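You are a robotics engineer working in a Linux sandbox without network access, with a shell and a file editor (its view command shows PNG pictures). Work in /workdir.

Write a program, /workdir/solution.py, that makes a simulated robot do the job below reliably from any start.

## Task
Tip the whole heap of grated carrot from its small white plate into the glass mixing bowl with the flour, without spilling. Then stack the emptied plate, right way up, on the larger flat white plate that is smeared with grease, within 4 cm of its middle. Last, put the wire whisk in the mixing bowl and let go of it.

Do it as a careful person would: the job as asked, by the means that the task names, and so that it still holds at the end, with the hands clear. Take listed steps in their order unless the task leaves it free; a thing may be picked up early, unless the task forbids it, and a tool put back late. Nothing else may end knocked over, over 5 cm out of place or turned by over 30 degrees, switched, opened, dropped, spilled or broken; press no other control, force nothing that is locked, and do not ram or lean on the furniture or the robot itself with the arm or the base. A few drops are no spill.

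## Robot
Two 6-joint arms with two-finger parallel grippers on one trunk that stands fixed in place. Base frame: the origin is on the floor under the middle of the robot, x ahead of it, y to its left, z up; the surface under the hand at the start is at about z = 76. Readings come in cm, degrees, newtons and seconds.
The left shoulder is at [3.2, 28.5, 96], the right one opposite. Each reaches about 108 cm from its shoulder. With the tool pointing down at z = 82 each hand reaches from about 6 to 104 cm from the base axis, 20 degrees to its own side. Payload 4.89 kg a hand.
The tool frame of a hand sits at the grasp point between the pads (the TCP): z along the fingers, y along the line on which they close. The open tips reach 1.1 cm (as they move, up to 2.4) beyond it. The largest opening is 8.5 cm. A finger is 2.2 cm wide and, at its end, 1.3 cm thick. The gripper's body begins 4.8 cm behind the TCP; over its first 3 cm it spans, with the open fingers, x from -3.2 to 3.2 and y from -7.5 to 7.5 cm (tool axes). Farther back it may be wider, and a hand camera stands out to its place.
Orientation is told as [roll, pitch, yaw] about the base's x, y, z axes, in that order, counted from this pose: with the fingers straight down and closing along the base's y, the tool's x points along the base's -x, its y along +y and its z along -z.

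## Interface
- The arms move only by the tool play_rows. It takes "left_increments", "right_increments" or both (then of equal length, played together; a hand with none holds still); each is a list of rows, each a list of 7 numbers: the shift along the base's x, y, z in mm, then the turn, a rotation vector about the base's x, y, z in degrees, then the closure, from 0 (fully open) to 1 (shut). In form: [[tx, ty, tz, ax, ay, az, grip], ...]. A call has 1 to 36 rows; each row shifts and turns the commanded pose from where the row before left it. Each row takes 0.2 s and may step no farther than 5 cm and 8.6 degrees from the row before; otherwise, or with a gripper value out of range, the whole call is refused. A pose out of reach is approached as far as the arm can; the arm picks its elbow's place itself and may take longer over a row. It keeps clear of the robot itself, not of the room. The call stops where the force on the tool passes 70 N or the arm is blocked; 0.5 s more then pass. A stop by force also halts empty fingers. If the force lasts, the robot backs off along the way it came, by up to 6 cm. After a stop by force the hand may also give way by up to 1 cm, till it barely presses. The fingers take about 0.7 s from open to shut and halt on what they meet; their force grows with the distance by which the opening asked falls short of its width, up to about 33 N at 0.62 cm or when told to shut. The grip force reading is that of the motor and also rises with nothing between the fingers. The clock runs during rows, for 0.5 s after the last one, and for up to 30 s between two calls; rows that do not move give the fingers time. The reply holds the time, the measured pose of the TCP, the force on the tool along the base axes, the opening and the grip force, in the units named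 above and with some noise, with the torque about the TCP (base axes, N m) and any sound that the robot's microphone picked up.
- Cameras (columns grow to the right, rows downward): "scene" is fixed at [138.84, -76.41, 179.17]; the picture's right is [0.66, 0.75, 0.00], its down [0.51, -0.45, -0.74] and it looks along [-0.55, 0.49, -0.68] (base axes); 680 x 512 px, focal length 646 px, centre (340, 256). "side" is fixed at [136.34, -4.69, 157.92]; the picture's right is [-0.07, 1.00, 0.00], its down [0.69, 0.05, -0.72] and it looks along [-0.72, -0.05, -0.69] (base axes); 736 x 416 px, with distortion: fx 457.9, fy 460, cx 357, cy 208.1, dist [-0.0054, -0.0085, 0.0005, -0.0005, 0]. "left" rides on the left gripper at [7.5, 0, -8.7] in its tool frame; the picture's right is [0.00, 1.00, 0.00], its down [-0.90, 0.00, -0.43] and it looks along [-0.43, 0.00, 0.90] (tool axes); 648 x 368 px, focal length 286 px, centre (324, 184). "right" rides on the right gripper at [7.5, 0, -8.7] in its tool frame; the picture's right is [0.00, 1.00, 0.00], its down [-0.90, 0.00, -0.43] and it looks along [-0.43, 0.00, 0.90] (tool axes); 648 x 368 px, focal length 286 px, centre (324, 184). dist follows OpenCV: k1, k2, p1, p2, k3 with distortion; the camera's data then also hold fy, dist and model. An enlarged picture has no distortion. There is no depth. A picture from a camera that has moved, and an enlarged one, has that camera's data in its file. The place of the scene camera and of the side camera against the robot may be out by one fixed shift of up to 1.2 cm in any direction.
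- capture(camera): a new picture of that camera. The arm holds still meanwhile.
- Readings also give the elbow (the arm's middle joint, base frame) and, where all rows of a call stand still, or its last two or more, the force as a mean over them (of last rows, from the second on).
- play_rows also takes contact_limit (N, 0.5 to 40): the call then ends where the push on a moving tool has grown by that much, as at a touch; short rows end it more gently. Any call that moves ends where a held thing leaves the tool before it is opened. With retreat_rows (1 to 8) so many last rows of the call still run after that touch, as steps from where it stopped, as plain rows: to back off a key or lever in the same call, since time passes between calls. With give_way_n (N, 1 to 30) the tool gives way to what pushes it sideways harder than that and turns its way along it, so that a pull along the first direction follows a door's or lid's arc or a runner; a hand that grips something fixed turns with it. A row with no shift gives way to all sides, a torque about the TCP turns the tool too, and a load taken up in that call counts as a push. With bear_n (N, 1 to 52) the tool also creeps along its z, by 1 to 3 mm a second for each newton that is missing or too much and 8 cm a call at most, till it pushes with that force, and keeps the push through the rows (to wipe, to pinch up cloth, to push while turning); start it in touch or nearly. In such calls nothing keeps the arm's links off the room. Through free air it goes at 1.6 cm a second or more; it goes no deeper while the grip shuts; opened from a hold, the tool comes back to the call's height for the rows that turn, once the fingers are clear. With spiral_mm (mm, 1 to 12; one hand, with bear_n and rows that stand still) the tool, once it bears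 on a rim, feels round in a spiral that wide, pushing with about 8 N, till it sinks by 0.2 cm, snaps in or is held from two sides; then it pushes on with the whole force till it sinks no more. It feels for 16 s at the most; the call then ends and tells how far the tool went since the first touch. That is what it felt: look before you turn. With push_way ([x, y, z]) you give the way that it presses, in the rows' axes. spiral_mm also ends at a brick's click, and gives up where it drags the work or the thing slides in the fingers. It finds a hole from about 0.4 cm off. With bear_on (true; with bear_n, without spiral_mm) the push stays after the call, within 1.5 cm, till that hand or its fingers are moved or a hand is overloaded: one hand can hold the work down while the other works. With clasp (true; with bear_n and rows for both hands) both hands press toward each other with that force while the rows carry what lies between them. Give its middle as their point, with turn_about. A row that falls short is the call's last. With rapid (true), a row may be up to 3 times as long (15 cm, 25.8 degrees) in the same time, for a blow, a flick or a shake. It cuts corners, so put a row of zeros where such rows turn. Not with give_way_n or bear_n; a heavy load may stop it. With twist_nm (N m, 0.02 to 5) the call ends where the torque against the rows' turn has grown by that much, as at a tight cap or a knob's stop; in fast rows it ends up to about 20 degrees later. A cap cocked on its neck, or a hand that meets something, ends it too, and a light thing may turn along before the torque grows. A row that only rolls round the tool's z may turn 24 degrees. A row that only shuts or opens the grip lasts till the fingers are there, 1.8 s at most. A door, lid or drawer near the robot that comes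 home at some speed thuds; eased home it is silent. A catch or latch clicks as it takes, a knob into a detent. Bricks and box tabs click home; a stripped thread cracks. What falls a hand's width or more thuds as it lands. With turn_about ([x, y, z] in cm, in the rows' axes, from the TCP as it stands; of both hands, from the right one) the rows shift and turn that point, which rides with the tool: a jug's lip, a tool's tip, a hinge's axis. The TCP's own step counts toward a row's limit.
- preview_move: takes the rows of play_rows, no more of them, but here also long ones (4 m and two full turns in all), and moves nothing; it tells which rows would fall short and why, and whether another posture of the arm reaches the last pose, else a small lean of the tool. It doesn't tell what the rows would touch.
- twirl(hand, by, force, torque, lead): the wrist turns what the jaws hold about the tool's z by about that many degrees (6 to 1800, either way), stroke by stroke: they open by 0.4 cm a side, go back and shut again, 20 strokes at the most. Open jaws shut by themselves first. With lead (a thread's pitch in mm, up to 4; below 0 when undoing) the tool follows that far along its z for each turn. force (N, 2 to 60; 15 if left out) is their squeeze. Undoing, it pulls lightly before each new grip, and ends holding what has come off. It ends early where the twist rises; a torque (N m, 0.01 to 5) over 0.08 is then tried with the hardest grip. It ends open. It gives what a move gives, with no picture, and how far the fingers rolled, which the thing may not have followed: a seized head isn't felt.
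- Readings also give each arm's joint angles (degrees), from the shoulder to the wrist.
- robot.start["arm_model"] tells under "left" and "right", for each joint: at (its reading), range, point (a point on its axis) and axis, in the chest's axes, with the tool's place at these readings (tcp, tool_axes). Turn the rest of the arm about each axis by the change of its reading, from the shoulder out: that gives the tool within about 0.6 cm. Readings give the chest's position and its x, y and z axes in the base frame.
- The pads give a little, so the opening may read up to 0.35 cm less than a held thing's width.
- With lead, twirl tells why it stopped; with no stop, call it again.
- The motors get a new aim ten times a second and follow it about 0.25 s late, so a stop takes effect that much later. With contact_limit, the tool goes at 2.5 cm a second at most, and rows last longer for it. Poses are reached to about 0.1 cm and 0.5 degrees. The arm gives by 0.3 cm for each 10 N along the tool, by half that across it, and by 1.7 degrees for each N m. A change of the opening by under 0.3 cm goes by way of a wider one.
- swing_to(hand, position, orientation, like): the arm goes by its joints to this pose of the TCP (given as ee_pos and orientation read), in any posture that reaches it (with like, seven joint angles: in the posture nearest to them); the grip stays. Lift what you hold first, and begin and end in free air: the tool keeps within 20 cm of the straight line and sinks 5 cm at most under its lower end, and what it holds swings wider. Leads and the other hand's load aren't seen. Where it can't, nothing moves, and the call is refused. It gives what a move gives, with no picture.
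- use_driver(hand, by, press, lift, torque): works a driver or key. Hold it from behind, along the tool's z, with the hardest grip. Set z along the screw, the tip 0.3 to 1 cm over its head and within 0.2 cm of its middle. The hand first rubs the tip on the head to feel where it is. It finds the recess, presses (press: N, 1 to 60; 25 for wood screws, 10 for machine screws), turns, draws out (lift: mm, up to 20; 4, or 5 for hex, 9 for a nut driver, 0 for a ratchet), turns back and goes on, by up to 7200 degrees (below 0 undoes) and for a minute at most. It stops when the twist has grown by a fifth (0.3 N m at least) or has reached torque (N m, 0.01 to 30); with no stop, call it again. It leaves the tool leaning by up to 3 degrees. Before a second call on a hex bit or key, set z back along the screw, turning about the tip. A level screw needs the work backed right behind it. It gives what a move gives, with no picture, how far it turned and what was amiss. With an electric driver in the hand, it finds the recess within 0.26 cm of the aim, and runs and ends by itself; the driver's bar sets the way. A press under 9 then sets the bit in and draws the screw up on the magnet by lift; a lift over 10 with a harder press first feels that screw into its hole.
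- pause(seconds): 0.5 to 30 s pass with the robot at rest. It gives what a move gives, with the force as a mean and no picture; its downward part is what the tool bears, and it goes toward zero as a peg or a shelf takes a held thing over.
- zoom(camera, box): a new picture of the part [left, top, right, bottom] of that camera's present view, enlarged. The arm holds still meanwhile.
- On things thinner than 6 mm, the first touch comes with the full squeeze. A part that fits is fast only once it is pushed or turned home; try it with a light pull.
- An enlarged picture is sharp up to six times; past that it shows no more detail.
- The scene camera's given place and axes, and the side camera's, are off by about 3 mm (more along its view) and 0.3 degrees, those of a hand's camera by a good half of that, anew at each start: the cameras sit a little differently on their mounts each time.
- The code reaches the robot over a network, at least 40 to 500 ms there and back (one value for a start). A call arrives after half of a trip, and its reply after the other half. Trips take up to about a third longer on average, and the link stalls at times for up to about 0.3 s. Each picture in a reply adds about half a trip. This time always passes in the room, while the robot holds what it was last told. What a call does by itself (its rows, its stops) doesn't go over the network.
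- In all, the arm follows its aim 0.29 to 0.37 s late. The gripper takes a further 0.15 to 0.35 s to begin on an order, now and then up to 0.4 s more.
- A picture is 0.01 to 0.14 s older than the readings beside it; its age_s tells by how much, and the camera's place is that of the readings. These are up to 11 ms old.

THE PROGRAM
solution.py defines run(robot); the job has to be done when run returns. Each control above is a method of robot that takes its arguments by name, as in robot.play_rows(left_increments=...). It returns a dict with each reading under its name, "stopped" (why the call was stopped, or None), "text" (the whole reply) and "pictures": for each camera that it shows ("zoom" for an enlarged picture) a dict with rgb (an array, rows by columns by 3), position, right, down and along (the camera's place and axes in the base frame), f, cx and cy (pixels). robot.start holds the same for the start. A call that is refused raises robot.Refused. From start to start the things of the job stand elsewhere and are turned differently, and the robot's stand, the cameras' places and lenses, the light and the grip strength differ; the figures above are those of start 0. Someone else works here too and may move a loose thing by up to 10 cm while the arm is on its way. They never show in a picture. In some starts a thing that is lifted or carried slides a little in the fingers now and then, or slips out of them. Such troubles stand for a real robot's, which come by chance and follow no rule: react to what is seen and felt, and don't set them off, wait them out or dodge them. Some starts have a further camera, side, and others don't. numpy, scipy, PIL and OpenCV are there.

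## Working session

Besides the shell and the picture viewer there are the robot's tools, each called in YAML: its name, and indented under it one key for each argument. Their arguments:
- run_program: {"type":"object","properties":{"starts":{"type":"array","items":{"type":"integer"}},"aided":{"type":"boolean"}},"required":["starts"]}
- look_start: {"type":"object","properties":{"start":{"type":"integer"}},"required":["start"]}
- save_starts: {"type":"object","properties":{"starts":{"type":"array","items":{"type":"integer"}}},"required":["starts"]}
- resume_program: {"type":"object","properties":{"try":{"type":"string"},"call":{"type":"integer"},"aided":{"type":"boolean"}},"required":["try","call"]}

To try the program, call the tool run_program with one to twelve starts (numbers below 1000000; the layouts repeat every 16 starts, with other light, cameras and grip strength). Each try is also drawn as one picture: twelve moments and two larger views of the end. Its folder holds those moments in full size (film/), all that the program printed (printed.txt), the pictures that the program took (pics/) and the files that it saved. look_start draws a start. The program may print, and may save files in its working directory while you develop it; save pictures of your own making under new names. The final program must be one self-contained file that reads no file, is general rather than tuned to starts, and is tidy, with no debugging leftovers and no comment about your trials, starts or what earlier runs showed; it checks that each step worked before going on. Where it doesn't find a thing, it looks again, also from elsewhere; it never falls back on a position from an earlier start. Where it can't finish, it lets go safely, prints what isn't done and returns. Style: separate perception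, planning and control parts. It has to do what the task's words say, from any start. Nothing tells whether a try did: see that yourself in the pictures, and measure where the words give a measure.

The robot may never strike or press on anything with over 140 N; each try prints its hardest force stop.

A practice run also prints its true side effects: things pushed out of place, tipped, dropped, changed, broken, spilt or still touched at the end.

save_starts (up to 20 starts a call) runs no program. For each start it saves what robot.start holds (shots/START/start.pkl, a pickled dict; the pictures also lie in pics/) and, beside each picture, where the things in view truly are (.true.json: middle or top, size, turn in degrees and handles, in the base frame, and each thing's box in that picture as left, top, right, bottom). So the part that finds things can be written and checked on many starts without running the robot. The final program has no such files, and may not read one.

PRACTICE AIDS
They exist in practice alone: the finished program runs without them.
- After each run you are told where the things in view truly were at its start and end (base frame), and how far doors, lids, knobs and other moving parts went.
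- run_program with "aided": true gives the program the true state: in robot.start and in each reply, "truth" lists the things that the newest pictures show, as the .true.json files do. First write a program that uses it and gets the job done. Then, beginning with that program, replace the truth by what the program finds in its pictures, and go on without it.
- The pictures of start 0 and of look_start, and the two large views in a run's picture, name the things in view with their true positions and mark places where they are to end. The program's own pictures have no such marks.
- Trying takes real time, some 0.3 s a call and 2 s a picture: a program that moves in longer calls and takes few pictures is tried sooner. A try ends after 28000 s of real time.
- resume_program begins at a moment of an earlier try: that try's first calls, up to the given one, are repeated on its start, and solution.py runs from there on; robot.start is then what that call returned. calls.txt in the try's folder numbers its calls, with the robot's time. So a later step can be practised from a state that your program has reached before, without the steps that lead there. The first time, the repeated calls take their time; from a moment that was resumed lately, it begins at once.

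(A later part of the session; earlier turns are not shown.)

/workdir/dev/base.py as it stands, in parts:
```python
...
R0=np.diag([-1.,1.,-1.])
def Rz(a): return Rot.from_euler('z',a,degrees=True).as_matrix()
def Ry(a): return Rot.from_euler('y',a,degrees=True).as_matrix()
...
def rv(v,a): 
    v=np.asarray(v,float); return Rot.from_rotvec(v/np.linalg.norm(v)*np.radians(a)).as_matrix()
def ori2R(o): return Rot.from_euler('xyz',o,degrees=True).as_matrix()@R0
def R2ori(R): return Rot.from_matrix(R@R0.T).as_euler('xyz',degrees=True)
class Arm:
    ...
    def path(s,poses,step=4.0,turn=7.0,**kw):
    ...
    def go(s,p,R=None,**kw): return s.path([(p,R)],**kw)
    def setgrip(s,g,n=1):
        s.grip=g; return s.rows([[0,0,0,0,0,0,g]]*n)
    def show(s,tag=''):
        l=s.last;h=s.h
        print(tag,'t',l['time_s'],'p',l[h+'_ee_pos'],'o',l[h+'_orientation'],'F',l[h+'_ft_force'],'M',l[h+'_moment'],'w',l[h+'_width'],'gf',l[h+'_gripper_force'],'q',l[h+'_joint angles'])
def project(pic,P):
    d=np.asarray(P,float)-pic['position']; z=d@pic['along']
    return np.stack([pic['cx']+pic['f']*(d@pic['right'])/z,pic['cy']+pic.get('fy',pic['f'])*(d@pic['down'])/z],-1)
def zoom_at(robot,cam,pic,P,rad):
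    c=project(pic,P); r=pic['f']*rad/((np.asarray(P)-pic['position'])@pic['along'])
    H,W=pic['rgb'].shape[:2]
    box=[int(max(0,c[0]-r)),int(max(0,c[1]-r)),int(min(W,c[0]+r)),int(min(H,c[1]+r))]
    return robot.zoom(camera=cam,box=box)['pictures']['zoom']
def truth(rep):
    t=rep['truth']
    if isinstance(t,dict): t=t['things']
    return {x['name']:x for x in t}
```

run_program:
  starts: [3]
  aided: true

```text
start 3: the program ran to its end; ended at 18 s after 18 calls; force stops 0; side effects: none; picture: runs/002_start3/film.png
truly, at the start (base frame, cm): plate middle [90.9, -21.7, 77.6], turned -90.0 degrees; glass mixing bowl middle [93.3, -2.5, 80.5], turned -90.0 degrees; used side plate middle [50.5, -17.3, 77.0], turned 16.0 degrees; whisk middle [79.4, 16.2, 77.9], turned -11.0 degrees; striped place mat middle [79.5, 16.3, 76.1], turned -90.0 degrees; measuring spoon middle [79.6, 9.7, 77.1], turned 131.0 degrees; egg middle [80.5, 2.1, 78.3], turned -86.0 degrees
truly, at the end (base frame, cm): plate middle [90.9, -21.7, 77.6], turned -90.0 degrees; glass mixing bowl middle [93.3, -2.5, 80.5], turned -90.0 degrees; used side plate middle [50.5, -17.3, 77.0], turned 16.0 degrees; whisk middle [79.4, 16.2, 77.9], turned -11.0 degrees; striped place mat middle [79.5, 16.3, 76.1], turned -90.0 degrees; measuring spoon middle [79.6, 9.7, 77.1], turned 131.0 degrees; mug middle [78.8, -9.0, 80.4], turned 134.0 degrees; egg middle [80.5, 2.1, 78.3], turned -86.0 degrees; cereal bowl middle [74.5, -38.5, 79.4], turned -90.0 degrees; baking powder packet middle [86.8, 32.8, 77.1], turned -89.0 degrees; tub lid middle [93.7, 38.8, 81.6], turned -90.0 degrees; margarine tub middle [93.7, 38.8, 78.8], turned -90.0 degrees; bottle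 cap middle [105.2, -13.8, 97.0], turned -90.0 degrees; oil bottle middle [105.2, -13.9, 86.8], turned -90.0 degrees; saucer middle [108.9, 25.3, 77.5], turned -90.0 degrees; fried meat patty middle [109.0, 25.3, 77.3], turned 15.0 degrees
t': 0, 'foot_top_z': [76.0, 76.1]}, {'name': 'measuring spoon', 'centre': [79.6, 9.7, 77.1], 'size': [13.4, 4.2, 2.0], 'yaw': 131.0, 'tilt': 0, 'foot_top_z': [76.1, 78.1]}, {'name': 'egg', 'centre': [80.5, 2.1, 78.3], 'size': [4.5, 5.8, 4.5], 'yaw': -86.0, 'tilt': 18, 'foot_top_z': [75.0, 81.6]}]
 t 2.4 p [78.24, -19.98, 108.22] o [-0.1, 0.1, 0.0] F [1.2, -0.2, 1.2] M [0.02, 0.01, 0.0] w 8.5 gf 0.0 q [6.7, 36.4, 0.0, 50.3, 86.6, 90.1, 6.7]
time_s: 2.4
left_ee_pos: [57.77, 16.12, 112.99]
left_orientation: [0.0, 0.0, 0.0]
left_ft_force: [-0.3, 0.4, 0.1]
left_moment: [-0.02, -0.02, 0.01]
left_width: 8.54
left_gripper_force: 0.0
left_joint angles: [13.2, 9.6, 0.0, 81.4, 91.1, 90.0, 13.2]
left_elbow: [12.6, 39.7, 138.07]
right_ee_pos: [78.24, -19.98, 108.22]
right_orientation: [-0.1, 0.1, 0.0]
right_ft_force: [1.2, -0.2, 1.2]
right_moment: [0.02, 0.01, 0.0]
right_width: 8.5
right_gripper_force: 0.0
right_joint angles: [6.7, 36.4, 0.0, 50.3, 86.6, 90.1, 6.7]
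right_elbow: [30.87, -38.33, 130.35]
right joints allow a turn about the tool's z of: [160.0, -180.0]
chest position: [-0.02, 0.01, 96.0]
chest axes: [[1.0, 0.0001, 0.0001], [-0.0001, 1.0, -0.0001], [-0.0001, 0.0001, 1.0]]
[]
taken
{'position': array([ 70.73, -19.94, 116.96]), 'right': array([-7.e-04,  1.e+00,  3.e-04]), 'down': array([9.035e-01, 5.000e-04, 4.287e-01]), 'along': array([ 4.287e-01,  5.000e-04, -9.035e-01]), 'f': 736.1, 'cx': 354.9, 'cy': 159.6, 'age_s': 0.026, 'rgb': (368, 648, 3)}
{'position': array([ 70.73, -19.95, 116.96]), 'right': array([-7.e-04,  1.e+00,  3.e-04]), 'down': array([9.035e-01, 5.000e-04, 4.286e-01]), 'along': array([ 4.286e-01,  4.000e-04, -9.035e-01]), 'f': 286.0, 'cx': 324.0, 'cy': 184.0, 'age_s': 0.044, 'rgb': (368, 648, 3)}
 t 5.2 p [79.87, -12.06, 111.76] o [0.1, -15.0, 19.9] F [1.0, 0.1, 0.7] M [-0.06, 0.0, -0.01] w 8.5 gf 0.0 q [11.7, 33.3, 0.0, 55.2, 103.3, 87.8, -7.9]
 t 7.9 p [65.74, -21.83, 100.3] o [-0.1, -40.2, 0.1] F [0.6, -0.6, 0.4] M [0.01, 0.02, -0.01] w 8.5 gf 0.2 q [8.6, 12.1, 0.0, 117.9, 169.8, 95.5, 6.5]
 t 11.8 p [66.14, -21.5, 99.82] o [-49.7, 0.0, 89.9] F [1.0, -0.3, 1.3] M [0.05, -0.01, 0.02] w 8.5 gf 0.0 q [9.5, 15.8, 0.0, 121.9, 187.0, 97.2, -83.7]
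 t 13.7 p [66.13, -21.51, 99.83] o [-50.1, 0.2, 89.8] F [-0.1, 0.5, 0.4] M [0.02, -0.04, 0.03] w 2.55 gf 0.2 q [9.6, 16.0, 0.0, 122.0, 187.6, 97.6, -83.8]
 t 17.7 p [72.04, 16.27, 100.16] o [0.0, 0.1, 0.0] F [1.1, 0.0, 0.7] M [0.05, 0.03, 0.0] w 8.54 gf 0.0 q [10.4, 30.2, 0.0, 72.2, 102.2, 90.0, 10.4]
```

```bash
cd /workdir; ls runs/002_start3 runs/002_start3/pics; cat runs/002_start3/calls.txt; cat > dev/mont.py <<'EOF'
import sys,cv2,numpy as np
def mont(files,out,cols=2,w=None):
    ims=[cv2.imread(f) if isinstance(f,str) else f for f in files]
    if w: ims=[cv2.resize(i,(w,int(i.shape[0]*w/i.shape[1])),interpolation=cv2.INTER_AREA) for i in ims]
    H=max(i.shape[0] for i in ims); W=max(i.shape[1] for i in ims)
    rows=(len(ims)+cols-1)//cols
    M=np.zeros((H*rows,W*cols,3),np.uint8)
    for k,i in enumerate(ims): M[k//cols*H:k//cols*H+i.shape[0],k%cols*W:k%cols*W+i.shape[1]]=i
    cv2.imwrite(out,M)
if __name__=='__main__':
    mont(sys.argv[4:],sys.argv[1],int(sys.argv[2]),int(sys.argv[3]) or None)
EOF
python3 dev/mont.py tmp/a.png 2 0 $(ls runs/002_start3/pics/*.png | grep -v 000_ | head -6);  python3 dev/mont.py tmp/b.png 2 0 $(ls runs/002_start3/pics/*.png | grep -v 000_ | tail -6)
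```

```text
runs/002_start3:
calls.txt
film
film.png
pics
printed.txt
solution.py

runs/002_start3/pics:
000_left.json
000_left.png
000_right.json
000_right.png
000_scene.json
000_scene.png
000_side.json
000_side.png
002_right.json
002_right.png
003_zoom.json
003_zoom.png
004_zoom.json
004_zoom.png
007_right.json
007_right.png
009_right.json
009_right.png
013_right.json
013_right.png
014_scene.json
014_scene.png
015_zoom.json
015_zoom.png
016_zoom.json
016_zoom.png
017_zoom.json
017_zoom.png
018_zoom.json
018_zoom.png
020_left.json
020_left.png
1 2.4 s play_rows
2 2.7 s capture
3 3.0 s zoom
4 3.4 s zoom
5 5.2 s play_rows
6 5.4 s capture
7 7.9 s play_rows
8 8.2 s capture
9 11.8 s play_rows
10 13.7 s play_rows
11 13.9 s capture
12 14.2 s capture
13 14.6 s zoom
14 14.9 s zoom
15 15.3 s zoom
16 15.7 s zoom
17 17.7 s play_rows
18 17.9 s capture
```

View /workdir/tmp/a.png

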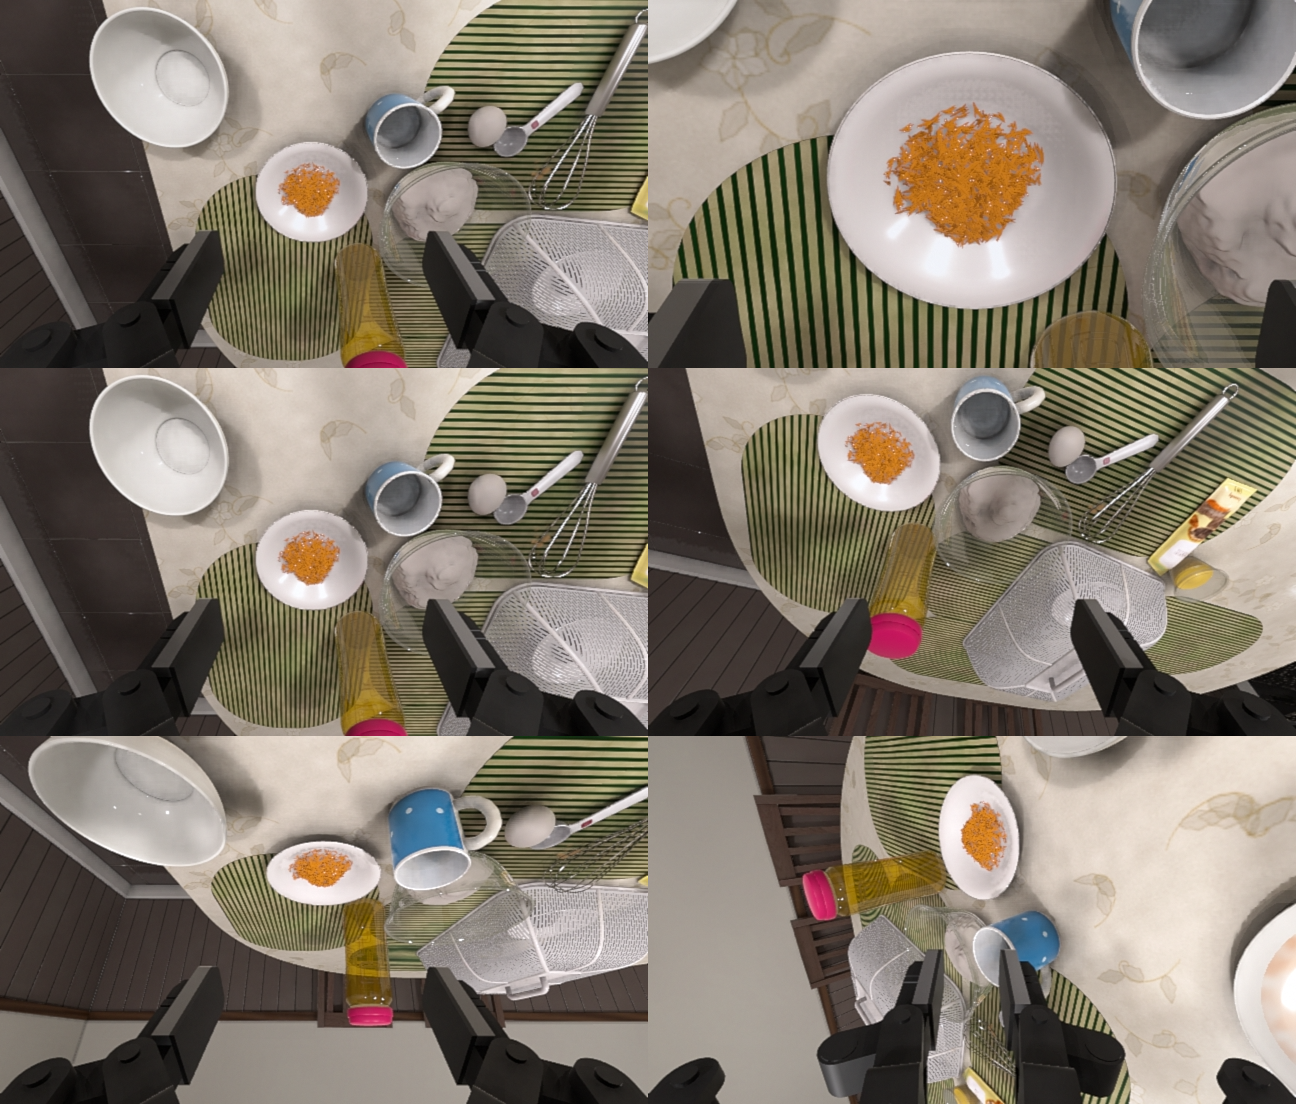

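View /workdir/tmp/b.png

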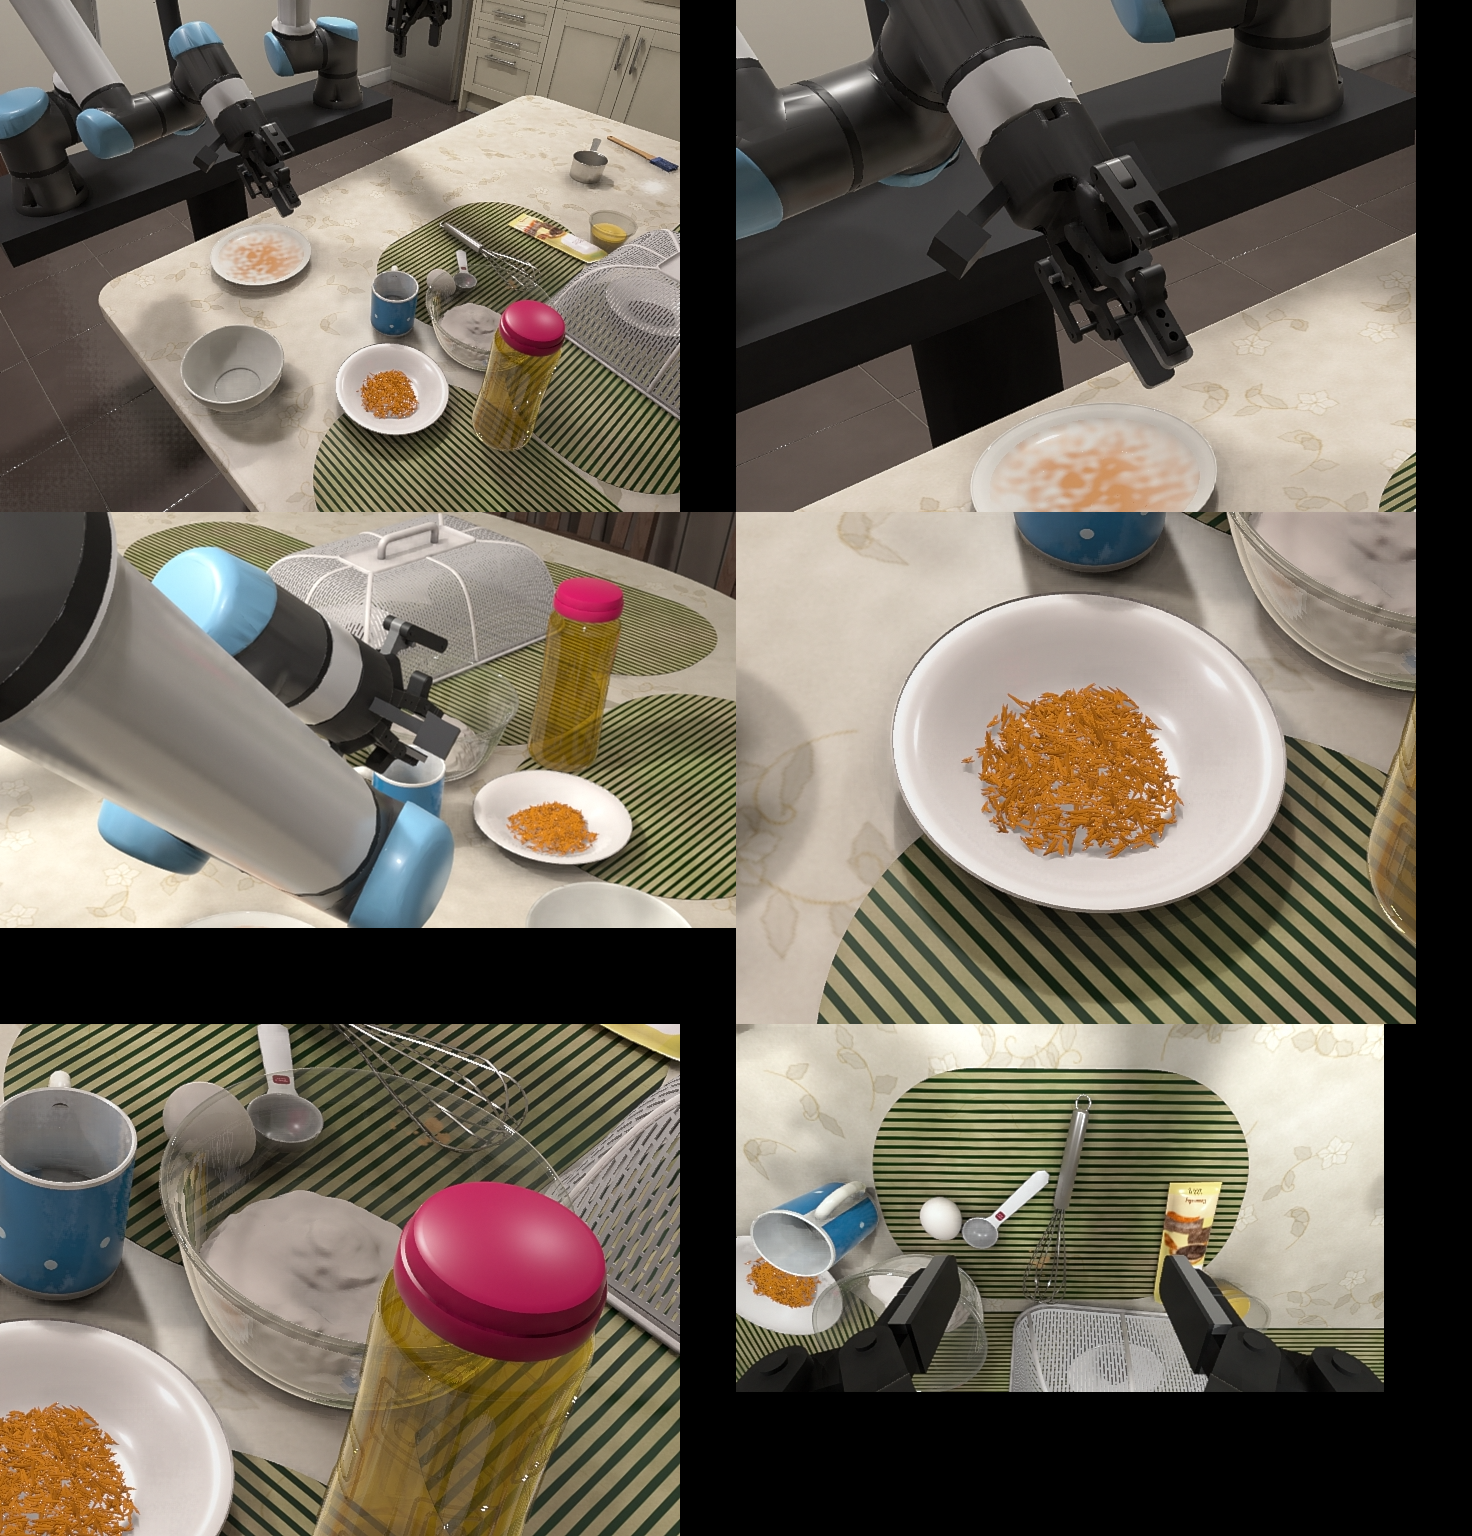

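```bash
cd /workdir; cat > dev/e2.py <<'EOF'
def run(robot):
    A=Arm(robot,'right')
    P=np.array([90.9,-16.8,77.6])
    A.go([72,-16.8,100],Ry(-55)@R0); A.show()
    A.go([72,-16.8,81.5],Ry(-55)@R0,contact_limit=8); A.show()
    r=robot.capture(camera='right'); pic=r['pictures']['right']
    c=project(pic,P)
    robot.zoom(camera='right',box=[int(c[0]-90),int(c[1]-50),int(c[0]+90),int(c[1]+50)])
    robot.zoom(camera='right',box=[int(c[0]-90),int(c[1]-30),int(c[0]+10),int(c[1]+30)])
    c=project(pic,[93.3,2.5,80])
    robot.zoom(camera='right',box=[int(c[0]-110),int(c[1]-60),int(min(648,c[0]+110)),int(c[1]+60)])
    robot.capture(camera='scene')
    A.go([72,-16.8,100],Ry(-55)@R0); A.show()
    print(robot.preview_move(right_increments=[[400,0,0,0,0,0,0]]))
EOF
cat dev/base.py dev/e2.py > solution.py
```

```text
(no output)
```

run_program:
  starts: [9]
  aided: true

```text
start 9: the program ran to its end; ended at 17 s after 9 calls; force stops 0; side effects: none; picture: runs/003_start9/film.png
truly, at the start (base frame, cm): plate middle [90.9, -16.8, 77.6], turned -90.0 degrees; glass mixing bowl middle [93.3, 2.5, 80.5], turned -90.0 degrees; used side plate middle [51.2, 3.6, 77.0], turned 80.0 degrees; whisk middle [79.4, 21.2, 77.9], turned -11.0 degrees
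truly, at the end (base frame, cm): plate middle [90.9, -16.8, 77.6], turned -90.0 degrees; glass mixing bowl middle [93.3, 2.5, 80.5], turned -90.0 degrees; used side plate middle [51.2, 3.6, 77.0], turned 80.0 degrees; whisk middle [79.4, 21.2, 77.9], turned -11.0 degrees; mug middle [78.8, -4.0, 80.4], turned 134.0 degrees; cereal bowl middle [74.5, -33.5, 79.4], turned -90.0 degrees; egg middle [80.5, 7.1, 78.3], turned -86.0 degrees; bottle cap middle [105.2, -8.9, 97.0], turned -90.0 degrees; oil bottle middle [105.2, -8.9, 86.8], turned -90.0 degrees; measuring spoon middle [79.6, 14.7, 77.1], turned 131.0 degrees
 t 2.5 p [72.0, -16.9, 100.06] o [0.4, -54.6, -0.5] F [-0.4, 0.3, 0.2] M [0.01, 0.05, -0.01] w 8.53 gf 0.0 q [13.7, 25.1, 0.0, 111.4, 190.3, 101.2, 8.3]
 t 10.9 p [71.95, -16.82, 81.34] o [-0.3, -55.1, 0.1] F [1.1, -0.6, 1.0] M [0.02, 0.0, -0.02] w 8.53 gf 0.0 q [14.0, 48.7, 0.0, 111.8, 214.7, 101.6, 8.1]
 t 15.9 p [71.97, -16.82, 99.98] o [-0.3, -55.2, 0.5] F [-1.1, 0.4, -0.1] M [0.03, 0.01, 0.0] w 8.53 gf 0.1 q [13.8, 25.5, 0.0, 111.6, 191.5, 101.3, 7.7]
{'stopped': None, 'text': 'right hand would fall short: row 1 (row 1: joint 3 at its end (1 is at the shoulder); short by 1.9 cm and 0.0 degrees; no clear posture reaches the last pose from here)', 'right hand would fall short': 'row 1 (row 1: joint 3 at its end (1 is at the shoulder); short by 1.9 cm and 0.0 degrees; no clear posture reaches the last pose from here)', 'truth': [{'name': 'plate', 'centre': [90.9, -16.8, 77.6], 'size': [16.9, 16.9, 3.0], 'yaw': -90.0, 'tilt': 0, 'foot_top_z': [76.1, 79.1]}, {'name': 'glass mixing bowl', 'centre': [93.3, 2.5, 80.5], 'size': [20.2, 19.9, 8.9], 'yaw': -90.0, 'tilt': 0, 'foot_top_z': [76.1, 85.0]}, {'name': 'used side plate', 'centre': [51.2, 3.6, 77.0], 'size':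 [20.0, 19.7, 2.0], 'yaw': 80.0, 'tilt': 0, 'foot_top_z': [76.0, 78.0]}, {'name': 'whisk', 'centre': [79.4, 21.2, 77.9], 'size': [26.9, 6.1, 5.7], 'yaw': -11.0, 'tilt': 15, 'foot_top_z': [73.3, 82.6]}, {'name': 'mug', 'centre': [78.8, -4.0, 80.4], 'size': [11.4, 7.5, 8.7], 'yaw': 134.0, 'tilt': 0, 'foot_top_z': [76.0, 84.7]}, {'name': 'cereal bowl', 'centre': [74.5, -33.5, 79.4], 'size': [15.0, 14.8, 6.8], 'yaw': -90.0, 'tilt': 0, 'foot_top_z': [76.0, 82.8]}, {'name': 'egg', 'centre': [80.5, 7.1, 78.3], 'size': [4.5, 5.8, 4.5], 'yaw': -86.0, 'tilt': 18, 'foot_top_z': [75.0, 81.6]}, {'name': 'bottle cap', 'centre': [105.2, -8.9, 97.0], 'size': [7.5, 7.5, 2.4], 'yaw': -90.0, 'tilt': 0, 'foot_top_z': [95.8, 98.2]}, {'name': 'oil bottle', 'centre': [105.2, -8.9, 86.8], 'size': [8.4, 8.4, 21.4], 'yaw': -90.0, 'tilt': 0, 'foot_top_z': [76.1, 97.5]}, {'name': 'measuring spoon', 'centre': [79.6, 14.7, 77.1], 'size': [13.4, 4.2, 2.0], 'yaw': 131.0, 'tilt': 0, 'foot_top_z': [76.1, 78.1]}], 'pictures': {}}
```

```bash
cd /workdir; python3 dev/mont.py tmp/a.png 2 0 $(ls runs/003_start9/pics/*.png | grep -v 000_ | head -4); ls runs/003_start9/pics/; cat runs/003_start9/pics/*zoom.json
```

```text
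000_left.json
000_left.png
000_right.json
000_right.png
000_scene.json
000_scene.png
000_side.json
000_side.png
004_right.json
004_right.png
005_zoom.json
005_zoom.png
006_zoom.json
006_zoom.png
007_zoom.json
007_zoom.png
008_scene.json
008_scene.png
{"position": [60.55, -16.88, 80.19], "right": [0.0029, 1.0, -0.0029], "down": [0.1635, 0.0023, 0.9866], "along": [0.9866, -0.0034, -0.1635], "f": 1029.7, "cx": 320.4, "cy": 104.8, "age_s": 0.093}{"position": [60.55, -16.88, 80.19], "right": [0.0029, 1.0, -0.0029], "down": [0.1635, 0.0023, 0.9866], "along": [0.9866, -0.0033, -0.1635], "f": 1754.3, "cx": 563.2, "cy": 49.1, "age_s": 0.1}{"position": [60.55, -16.88, 80.19], "right": [0.0029, 1.0, -0.0029], "down": [0.1635, 0.0023, 0.9866], "along": [0.9865, -0.0034, -0.1635], "f": 842.5, "cx": -182.6, "cy": 48.5, "age_s": 0.094}
```

View /workdir/tmp/a.png

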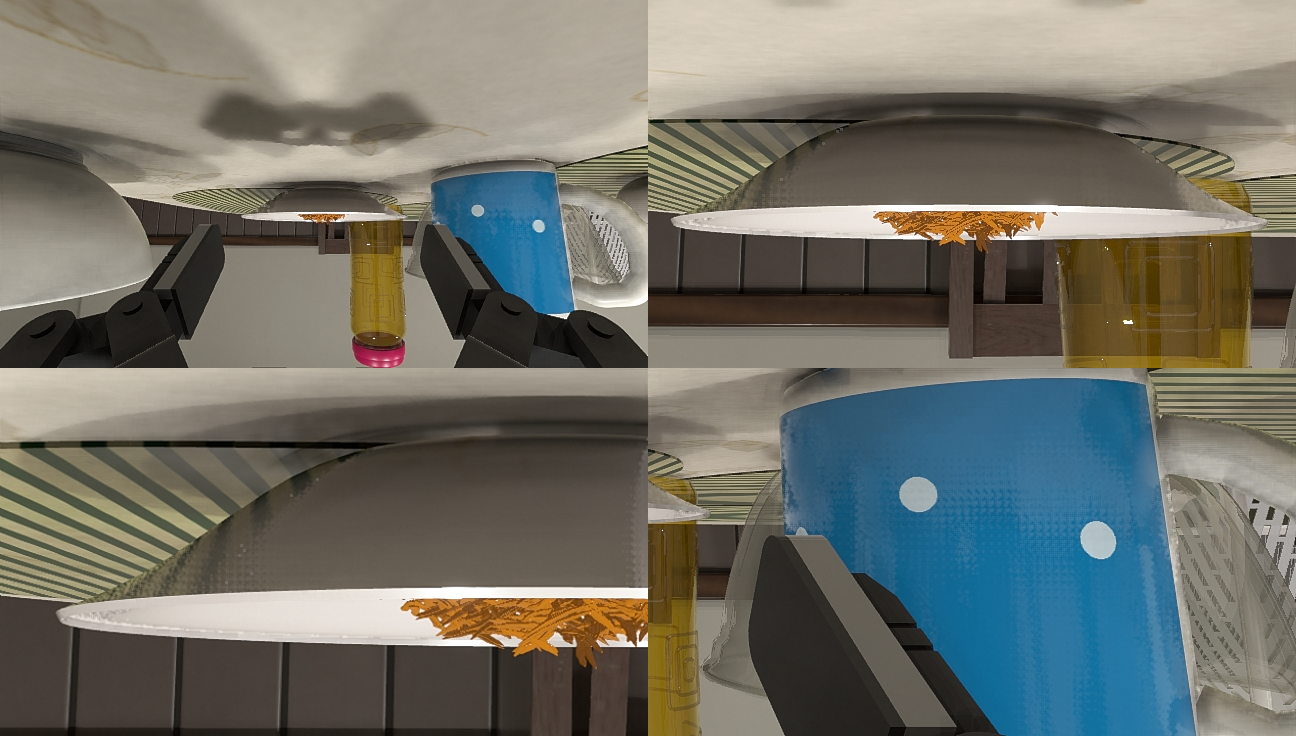

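```bash
cd /workdir; cat >> dev/base.py <<'EOF'
Z=np.array([0,0,1.])
def unit(v): return v/np.linalg.norm(v)
def ik(p,R,hand='right',flip=False):
    p=np.array(p,float); x=R[:,0].copy(); z=R[:,2].copy()
    if hand=='left':
        p[1]*=-1; x[1]*=-1; z[1]*=-1
    W=p-24.2*z-np.array([6,-42,96.])
    rho=np.hypot(W[0],W[1])
    if rho<14: return None
    q1=np.arctan2(W[1],W[0])-np.arcsin(13.4/rho)
    r=np.array([np.cos(q1),np.sin(q1),0]); l=np.array([-r[1],r[0],0])
    q5=np.arccos(np.clip(z@l,-1,1))*(-1 if flip else 1)
    n=(z-l*np.cos(q5))/np.sin(q5)
    b=np.arctan2(-n[2],n@r); a=np.sin(b)*r+np.cos(b)*Z
    u,v=W@r-10*np.sin(b),W[2]-10*np.cos(b)
    c=(u*u+v*v-42.5**2-39.2**2)/(2*42.5*39.2)
    if abs(c)>1: return None
    q3=np.arccos(c); q2=np.arctan2(u,v)-np.arctan2(39.2*np.sin(q3),42.5+39.2*c)
    q4=(np.degrees(np.pi/2+q2+q3-b)+76)%360-76
    q6=np.arctan2(np.cross(-a,x)@z,-a@x)
    return np.array([np.degrees(q1),np.degrees(q2),0,np.degrees(q3),q4,np.degrees(q5),np.degrees(q6)])
def toolR(az,dip,side):
    z=Rz(az)@np.array([np.cos(np.radians(dip)),0,-np.sin(np.radians(dip))]); x=Rz(az)@np.array([0,side,0.])
    return np.column_stack([x,np.cross(z,x),z])
EOF
python3 -c "
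exec(open('dev/base.py').read())
np.set_printoptions(precision=1,suppress=True)
print(ik([71.95,-16.82,81.34],ori2R([-0.3,-55.1,0.1])),[14.0, 48.7, 0.0, 111.8, 214.7, 101.6, 8.1])
print(ik([66.14, -21.5, 99.82],ori2R([-49.7, 0.0, 89.9])),[9.5, 15.8, 0.0, 121.9, 187.0, 97.2, -83.7])
print(ik([72.04, 16.27, 100.16],R0,'left'),[10.4, 30.2, 0.0, 72.2, 102.2, 90.0, 10.4])
print(ik([82,-21.7,79.3],toolR(5,30,1),flip=True),ik([82,-21.7,79.3],toolR(5,30,-1),flip=True),ik([65,-25,100],toolR(5,30,1),flip=True))
"
cat > dev/e3.py <<'EOF'
def T(robot,cam='scene'):
    r=robot.capture(camera=cam); t=truth(r)
    if 'plate' in t: print('   plate',t['plate']['centre'],t['plate']['tilt'],t['plate']['yaw'])
    return r['pictures'][cam],t
def run(robot):
    A=Arm(robot,'right'); t=truth(robot.start)
    P=np.array(t['plate']['centre']); P[2]=79.1
    B=np.array(t['glass mixing bowl']['centre'])
    az,dip,side=10,30,1
    R=toolR(az,dip,side); z=R[:,2]; h=Rz(az)@np.array([1,0,0.])
    depth=1.9
    G=P-8.45*h+Z*-0.05+z*(depth-2.4)
    pre=G-4*z
    up=pre+[0,0,20]
    q=ik(up,R,flip=True); print(q)
    A.last=robot.swing_to(hand='right',position=list(map(float,up)),orientation=list(map(float,R2ori(R))),like=list(map(float,q))); A.show('swung'); print(A.last['text'][:0],A.last['stopped'])
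    A.setgrip(1-1.4/8.5); A.show()
    A.go(pre+[0,0,4],R); A.go(pre,R,contact_limit=6); A.show('pre')
    pic,_=T(robot,'right')
    A.go(G,R,contact_limit=6); A.show('at')
    pic,_=T(robot,'right'); zoom_at(robot,'right',pic,G,3)
    pic,_=T(robot); zoom_at(robot,'scene',pic,G,10)
    A.setgrip(1,3); A.show('shut')
    pic,_=T(robot,'right'); zoom_at(robot,'right',pic,G,3)
    A.go(G+[0,0,3],R,step=0.5); A.rows([[0,0,0,0,0,0,1]]*4); A.show('lift')
    pic,_=T(robot,'right')
    pic,_=T(robot); zoom_at(robot,'scene',pic,G,13)
    # pour to the right
    phi=-80; d0=Rz(az+phi)@np.array([1,0,0.]); lip0=P+8.45*d0
    def pose(lip,yaw,th):
        d=Rz(yaw)@d0; M=rv(np.cross(Z,d),th)@Rz(yaw) if th else Rz(yaw)
        return lip+M@(G-lip0), M@R
    yaw=10; d=Rz(yaw)@d0
    lip=B-1.5*d; lip[2]=90
    A.path([(G+[-3,0,12],R),pose(lip,yaw,0)],step=1.5,turn=3); A.show('over')
    pic,_=T(robot)
    for th0,th1 in [(0,40),(40,55),(55,70),(70,85),(85,100)]:
        A.path([pose(np.array([lip[0],lip[1],np.interp(th,[0,20,60,100],[90,89,85,84.5])]),yaw,th) for th in np.arange(th0+2.5,th1+.1,2.5)]); A.rows([[0,0,0,0,0,0,1]]*3); A.show(th1)
        pic,_=T(robot,'right'); zoom_at(robot,'scene',robot.start['pictures']['scene'],B+[0,0,8],16)
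EOF
cat dev/base.py dev/e3.py > solution.py
```

```text
[ 14.   48.7   0.  111.8 214.8 101.6   8. ] [14.0, 48.7, 0.0, 111.8, 214.7, 101.6, 8.1]
[  9.5  15.8   0.  121.9 187.   97.3 -83.8] [9.5, 15.8, 0.0, 121.9, 187.0, 97.2, -83.7]
[ 10.4  30.1   0.   72.3 102.4  90.   10.4] [10.4, 30.2, 0.0, 72.2, 102.2, 90.0, 10.4]
[  5.2  47.2   0.   82.    9.2 -90.2 -89.9] [  5.2  47.2   0.   82.    9.2 -90.2  90.1] [  2.6  11.4   0.  104.1  -4.5 -88.  -91.2]
```

run_program:
  starts: [8]
  aided: true

```text
start 8: the program ran to its end; ended at 62 s after 40 calls; force stops 0; side effects: carrot plate tipped; carrot plate is still touched; picture: runs/004_start8/film.png
truly, at the start (base frame, cm): plate middle [90.9, -21.8, 77.6], turned -90.0 degrees; glass mixing bowl middle [93.3, -2.5, 80.5], turned -90.0 degrees; used side plate middle [51.3, -18.8, 77.0], turned -5.0 degrees; whisk middle [79.4, 16.2, 77.9], turned -11.0 degrees
truly, at the end (base frame, cm): plate middle [92.7, -1.4, 92.8], turned -173.0 degrees; glass mixing bowl middle [93.3, -2.5, 80.5], turned -90.0 degrees; used side plate middle [51.3, -18.8, 77.0], turned -5.0 degrees; whisk middle [79.4, 16.2, 77.9], turned -11.0 degrees; mug middle [78.8, -9.0, 80.4], turned 134.0 degrees; egg middle [80.4, 2.1, 78.3], turned -86.0 degrees; bottle cap middle [105.2, -13.9, 97.0], turned -90.0 degrees; oil bottle middle [105.2, -13.9, 86.8], turned -90.0 degrees; measuring spoon middle [79.6, 9.7, 77.1], turned 131.0 degrees; striped place mat middle [79.5, 16.3, 76.1], turned -90.0 degrees; cereal bowl middle [74.5, -38.5, 79.4], turned -90.0 degrees; striped place mat middle [111.2, -27.2, 76.1], turned -3.0 degrees; striped place mat middle [113.0, 11.6, 76.1], turned -90.0 degrees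; saucer middle [108.9, 25.2, 77.5], turned -90.0 degrees; fried meat patty middle [109.0, 25.2, 77.3], turned 15.0 degrees; baking powder packet middle [86.8, 32.7, 77.1], turned -89.0 degrees
[  1.11509371  27.98253046   0.          79.07320941 -13.24466393
 -82.31320868 -94.4693213 ]
swung t 4.4 p [78.73, -23.99, 101.29] o [60.2, 0.2, -79.8] F [0.2, -0.6, -0.3] M [0.0, 0.03, -0.02] w 8.54 gf 0.0 q [0.9, 27.9, 0.0, 79.3, -12.9, -81.8, -94.4]
 None
 t 6.5 p [78.73, -23.97, 101.3] o [60.1, -0.1, -79.8] F [0.5, 0.5, 0.5] M [-0.01, -0.03, -0.02] w 1.35 gf 0.1 q [1.0, 27.9, 0.0, 79.2, -13.1, -82.1, -94.7]
pre t 11.1 p [78.79, -23.88, 81.31] o [59.6, 0.1, -79.8] F [-0.1, -0.3, 0.4] M [0.0, -0.02, -0.01] w 1.35 gf 0.1 q [1.1, 41.3, 0.0, 89.7, 10.3, -82.1, -94.6]
   plate [90.9, -21.8, 77.6] 0 -90.0
at t 14.4 p [82.13, -23.35, 79.37] o [60.0, -0.1, -79.8] F [-0.4, -0.2, 0.3] M [-0.04, 0.01, -0.01] w 1.35 gf 0.1 q [1.6, 46.6, 0.0, 83.3, 9.6, -82.5, -94.4]
   plate [90.9, -21.8, 77.6] 0 -90.0
   plate [90.9, -21.8, 77.6] 0 -90.0
shut t 19.2 p [82.17, -23.32, 79.3] o [59.7, -0.1, -80.3] F [-0.5, 0.2, -0.4] M [-0.07, 0.19, -0.04] w 0.37 gf 32.3 q [1.8, 46.7, 0.0, 83.0, 9.1, -83.2, -94.1]
   plate [91.0, -21.8, 77.8] 1 -90.0
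lift t 24.7 p [82.06, -23.47, 82.31] o [60.1, 0.1, -79.8] F [0.7, -0.1, -2.2] M [-0.02, 0.2, 0.01] w 0.37 gf 32.1 q [1.4, 43.9, 0.0, 83.1, 6.8, -82.4, -94.3]
   plate [90.9, -21.9, 80.9] 2 -90.0
   plate [90.9, -21.9, 80.9] 2 -90.0
over t 32.6 p [80.07, 3.16, 90.2] o [60.3, 0.1, -70.0] F [-0.2, 0.1, -2.1] M [-0.04, 0.15, -0.01] w 0.37 gf 32.7 q [23.3, 50.1, 0.0, 58.2, -11.3, -92.8, -88.3]
   plate [88.5, 6.2, 88.8] 2 -80.0
40 t 39.1 p [81.16, 0.86, 93.59] o [51.8, 39.5, -73.0] F [-0.6, 0.2, -2.8] M [-0.11, 0.19, 0.04] w 0.37 gf 32.3 q [13.6, 49.1, 0.0, 55.9, -17.1, -63.9, -59.1]
   plate [88.9, 5.1, 91.5] 41 -86.0
55 t 44.3 p [82.21, -0.7, 93.87] o [46.2, 53.7, -77.1] F [0.3, -0.1, -2.2] M [-0.13, 0.15, 0.01] w 0.37 gf 32.6 q [9.7, 50.5, 0.0, 55.3, -14.9, -53.2, -47.5]
   plate [89.7, 3.9, 91.8] 55 -93.0
70 t 49.5 p [83.35, -2.75, 94.29] o [34.8, 67.9, -86.6] F [0.0, 0.5, -1.6] M [-0.09, 0.17, -0.02] w 0.37 gf 32.3 q [5.8, 51.9, 0.0, 55.2, -10.1, -42.6, -33.8]
   plate [90.6, 2.4, 92.4] 70 -108.0
85 t 54.8 p [84.66, -5.01, 94.67] o [-2.3, 78.7, -122.8] F [0.5, 0.2, -1.5] M [-0.12, 0.13, 0.01] w 0.37 gf 32.1 q [2.7, 52.6, 0.0, 56.8, -0.6, -34.9, -16.2]
   plate [91.7, 0.4, 92.7] 84 -138.0
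100 t 60.1 p [85.97, -7.26, 94.36] o [-75.9, 75.9, 165.2] F [-0.3, 0.7, -1.7] M [-0.08, 0.13, 0.04] w 0.37 gf 31.7 q [0.1, 52.8, 0.0, 61.2, 16.9, -28.8, 7.5]
   plate [92.7, -1.4, 92.8] 99 -173.0
```

```bash
cd /workdir; F=$(ls runs/004_start8/pics/*.png | grep -v 000_); echo $F | sed 's#runs/004_start8/pics/##g'; python3 dev/mont.py tmp/a.png 3 500 $(echo "$F" | grep -v scene| head -9); python3 dev/mont.py tmp/b.png 3 480 $(echo "$F" | tail -10 | grep zoom)  $(echo "$F" | tail -2 | head -1)
```

```text
006_right.png 009_right.png 010_zoom.png 011_scene.png 012_zoom.png 014_right.png 015_zoom.png 019_right.png 020_scene.png 021_zoom.png 024_scene.png 028_right.png 029_zoom.png 032_right.png 034_zoom.png 037_right.png 038_zoom.png 042_right.png 043_zoom.png 047_right.png 048_zoom.png
```

View /workdir/tmp/a.png

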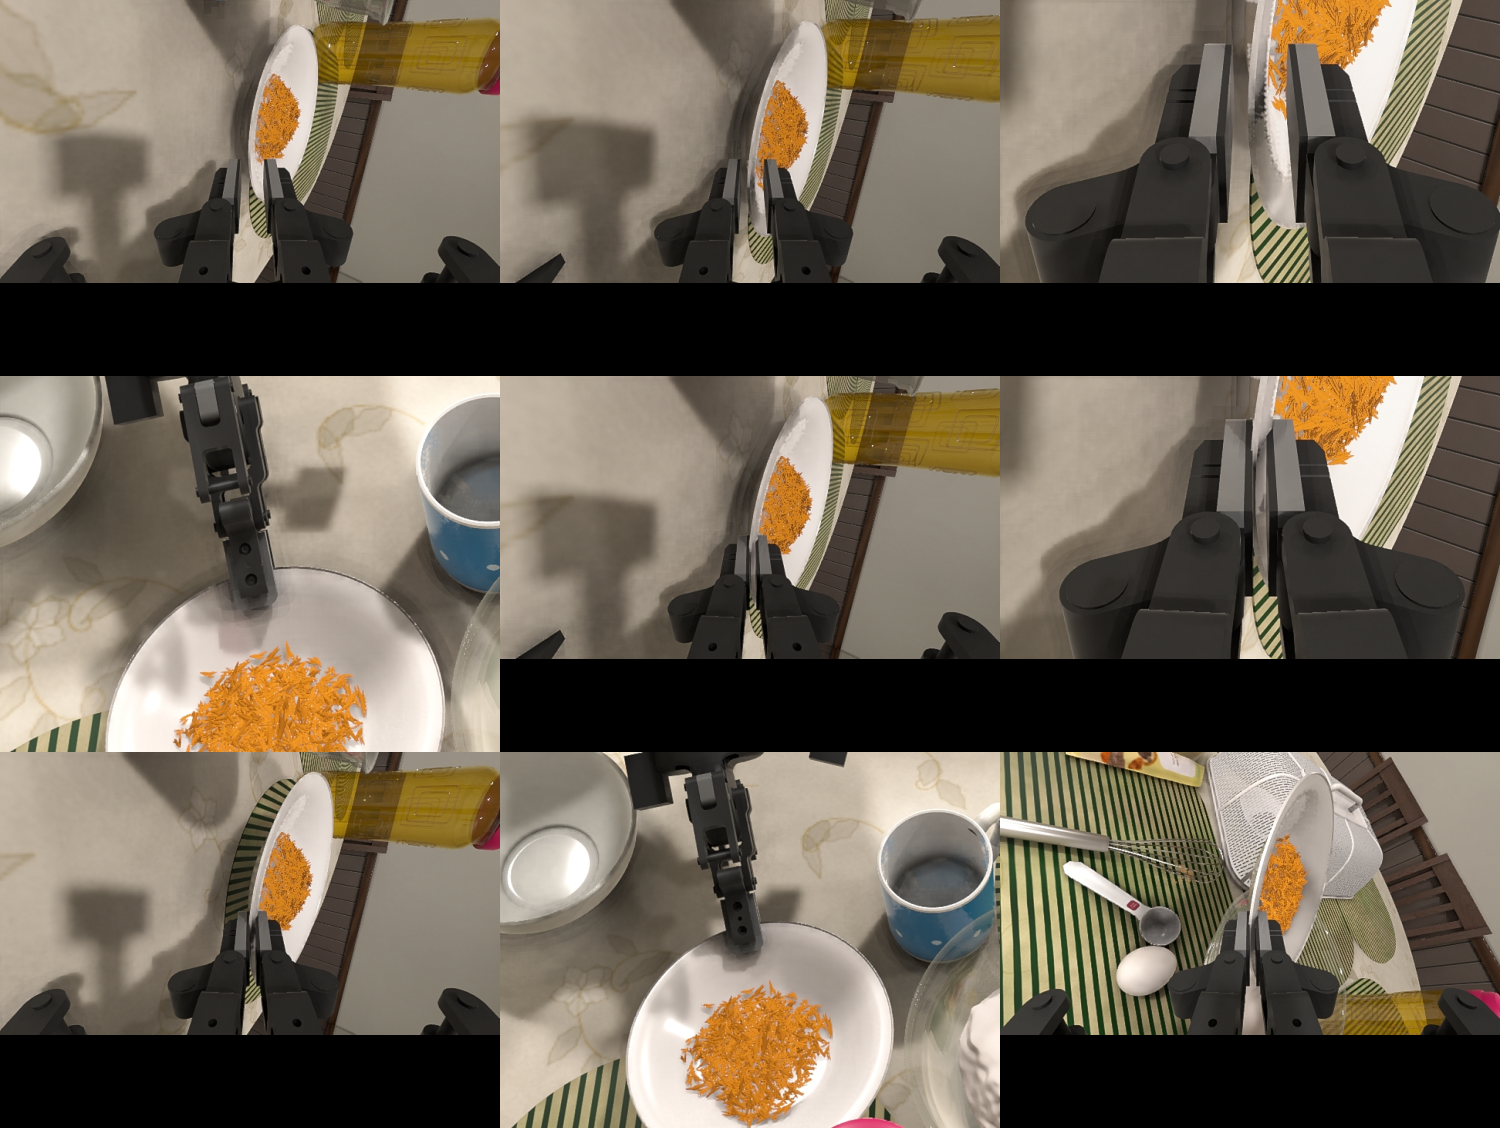

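View /workdir/tmp/b.png

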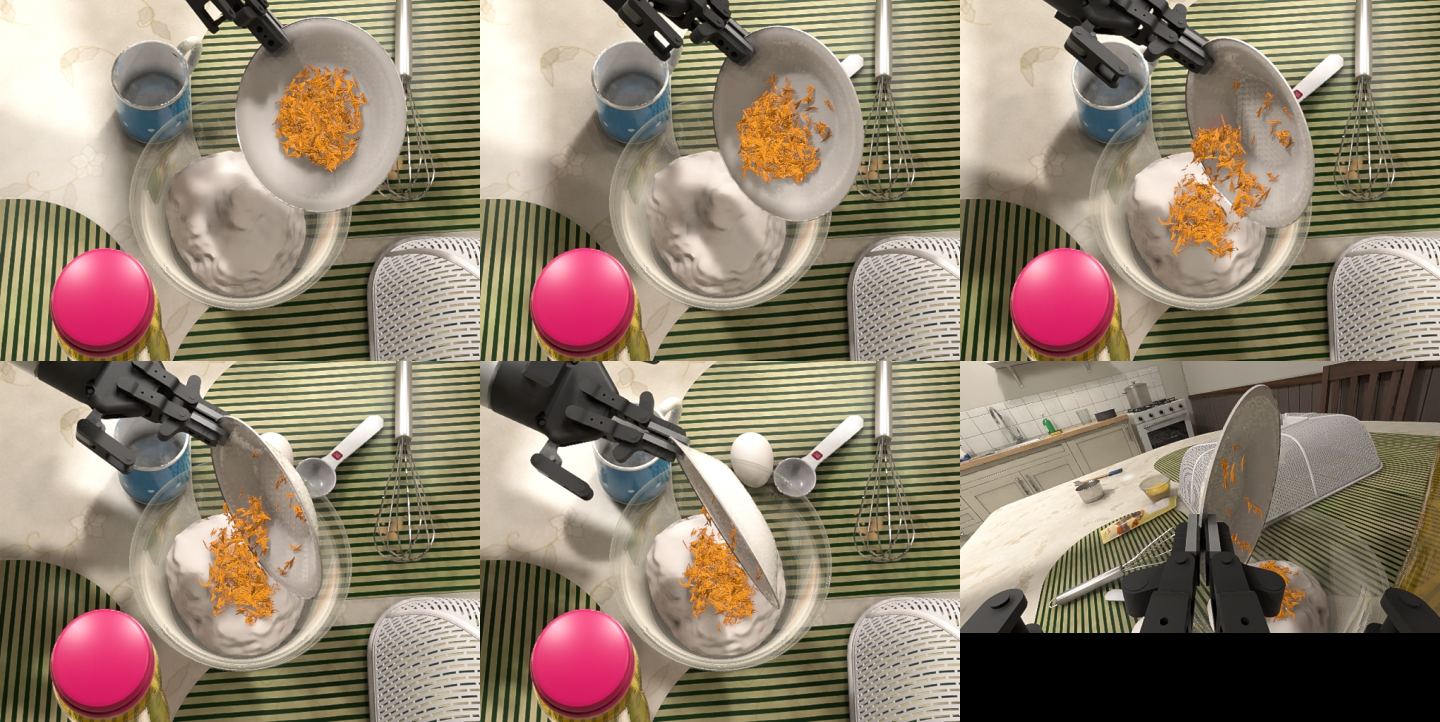

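```bash
cd /workdir; cat > dev/e4.py <<'EOF'
def look(robot,A,tag):
    A.rows([[0,0,0,0,0,0,1]]*3); A.show(tag)
    r=robot.capture(camera='right'); t=truth(r); print('   plate',t['plate']['centre'],t['plate']['tilt'],t['plate']['yaw'])
    robot.zoom(camera='right',box=[230,10,520,330])
def run(robot):
    A=Arm(robot,'right'); A.last=robot.pause(seconds=0.5); A.grip=1
    p,R=A.pose(); d=Rz(-60)@np.array([1,0,0.]); B=np.array([93.3,-2.5,84.5]); lip=B-1.5*d; ax=np.cross(Z,d)
    look(robot,A,'100')
    A.last=robot.pause(seconds=8); look(robot,A,'wait')
    def pose(th,dl): 
        M=rv(ax,th); return lip+dl+M@(p-lip),M@R
    A.path([pose(t,Z*t/20-d*t/10) for t in np.arange(2.5,20.1,2.5)]); look(robot,A,'120')
    A.rows([[0,0,20,0,0,0,1],[0,0,-20,0,0,0,1]]*5); look(robot,A,'shake 2')
    A.rows([[0,0,45,0,0,0,1],[0,0,-45,0,0,0,1]]*5); look(robot,A,'shake 4.5')
    A.rows([[0,0,80,0,0,0,1],[0,0,-80,0,0,0,1]]*4,rapid=True); look(robot,A,'shake 8')
    robot.zoom(camera='scene',box=[230,300,470,500])
EOF
cat dev/base.py dev/e4.py > solution.py
```

```text
(no output)
```

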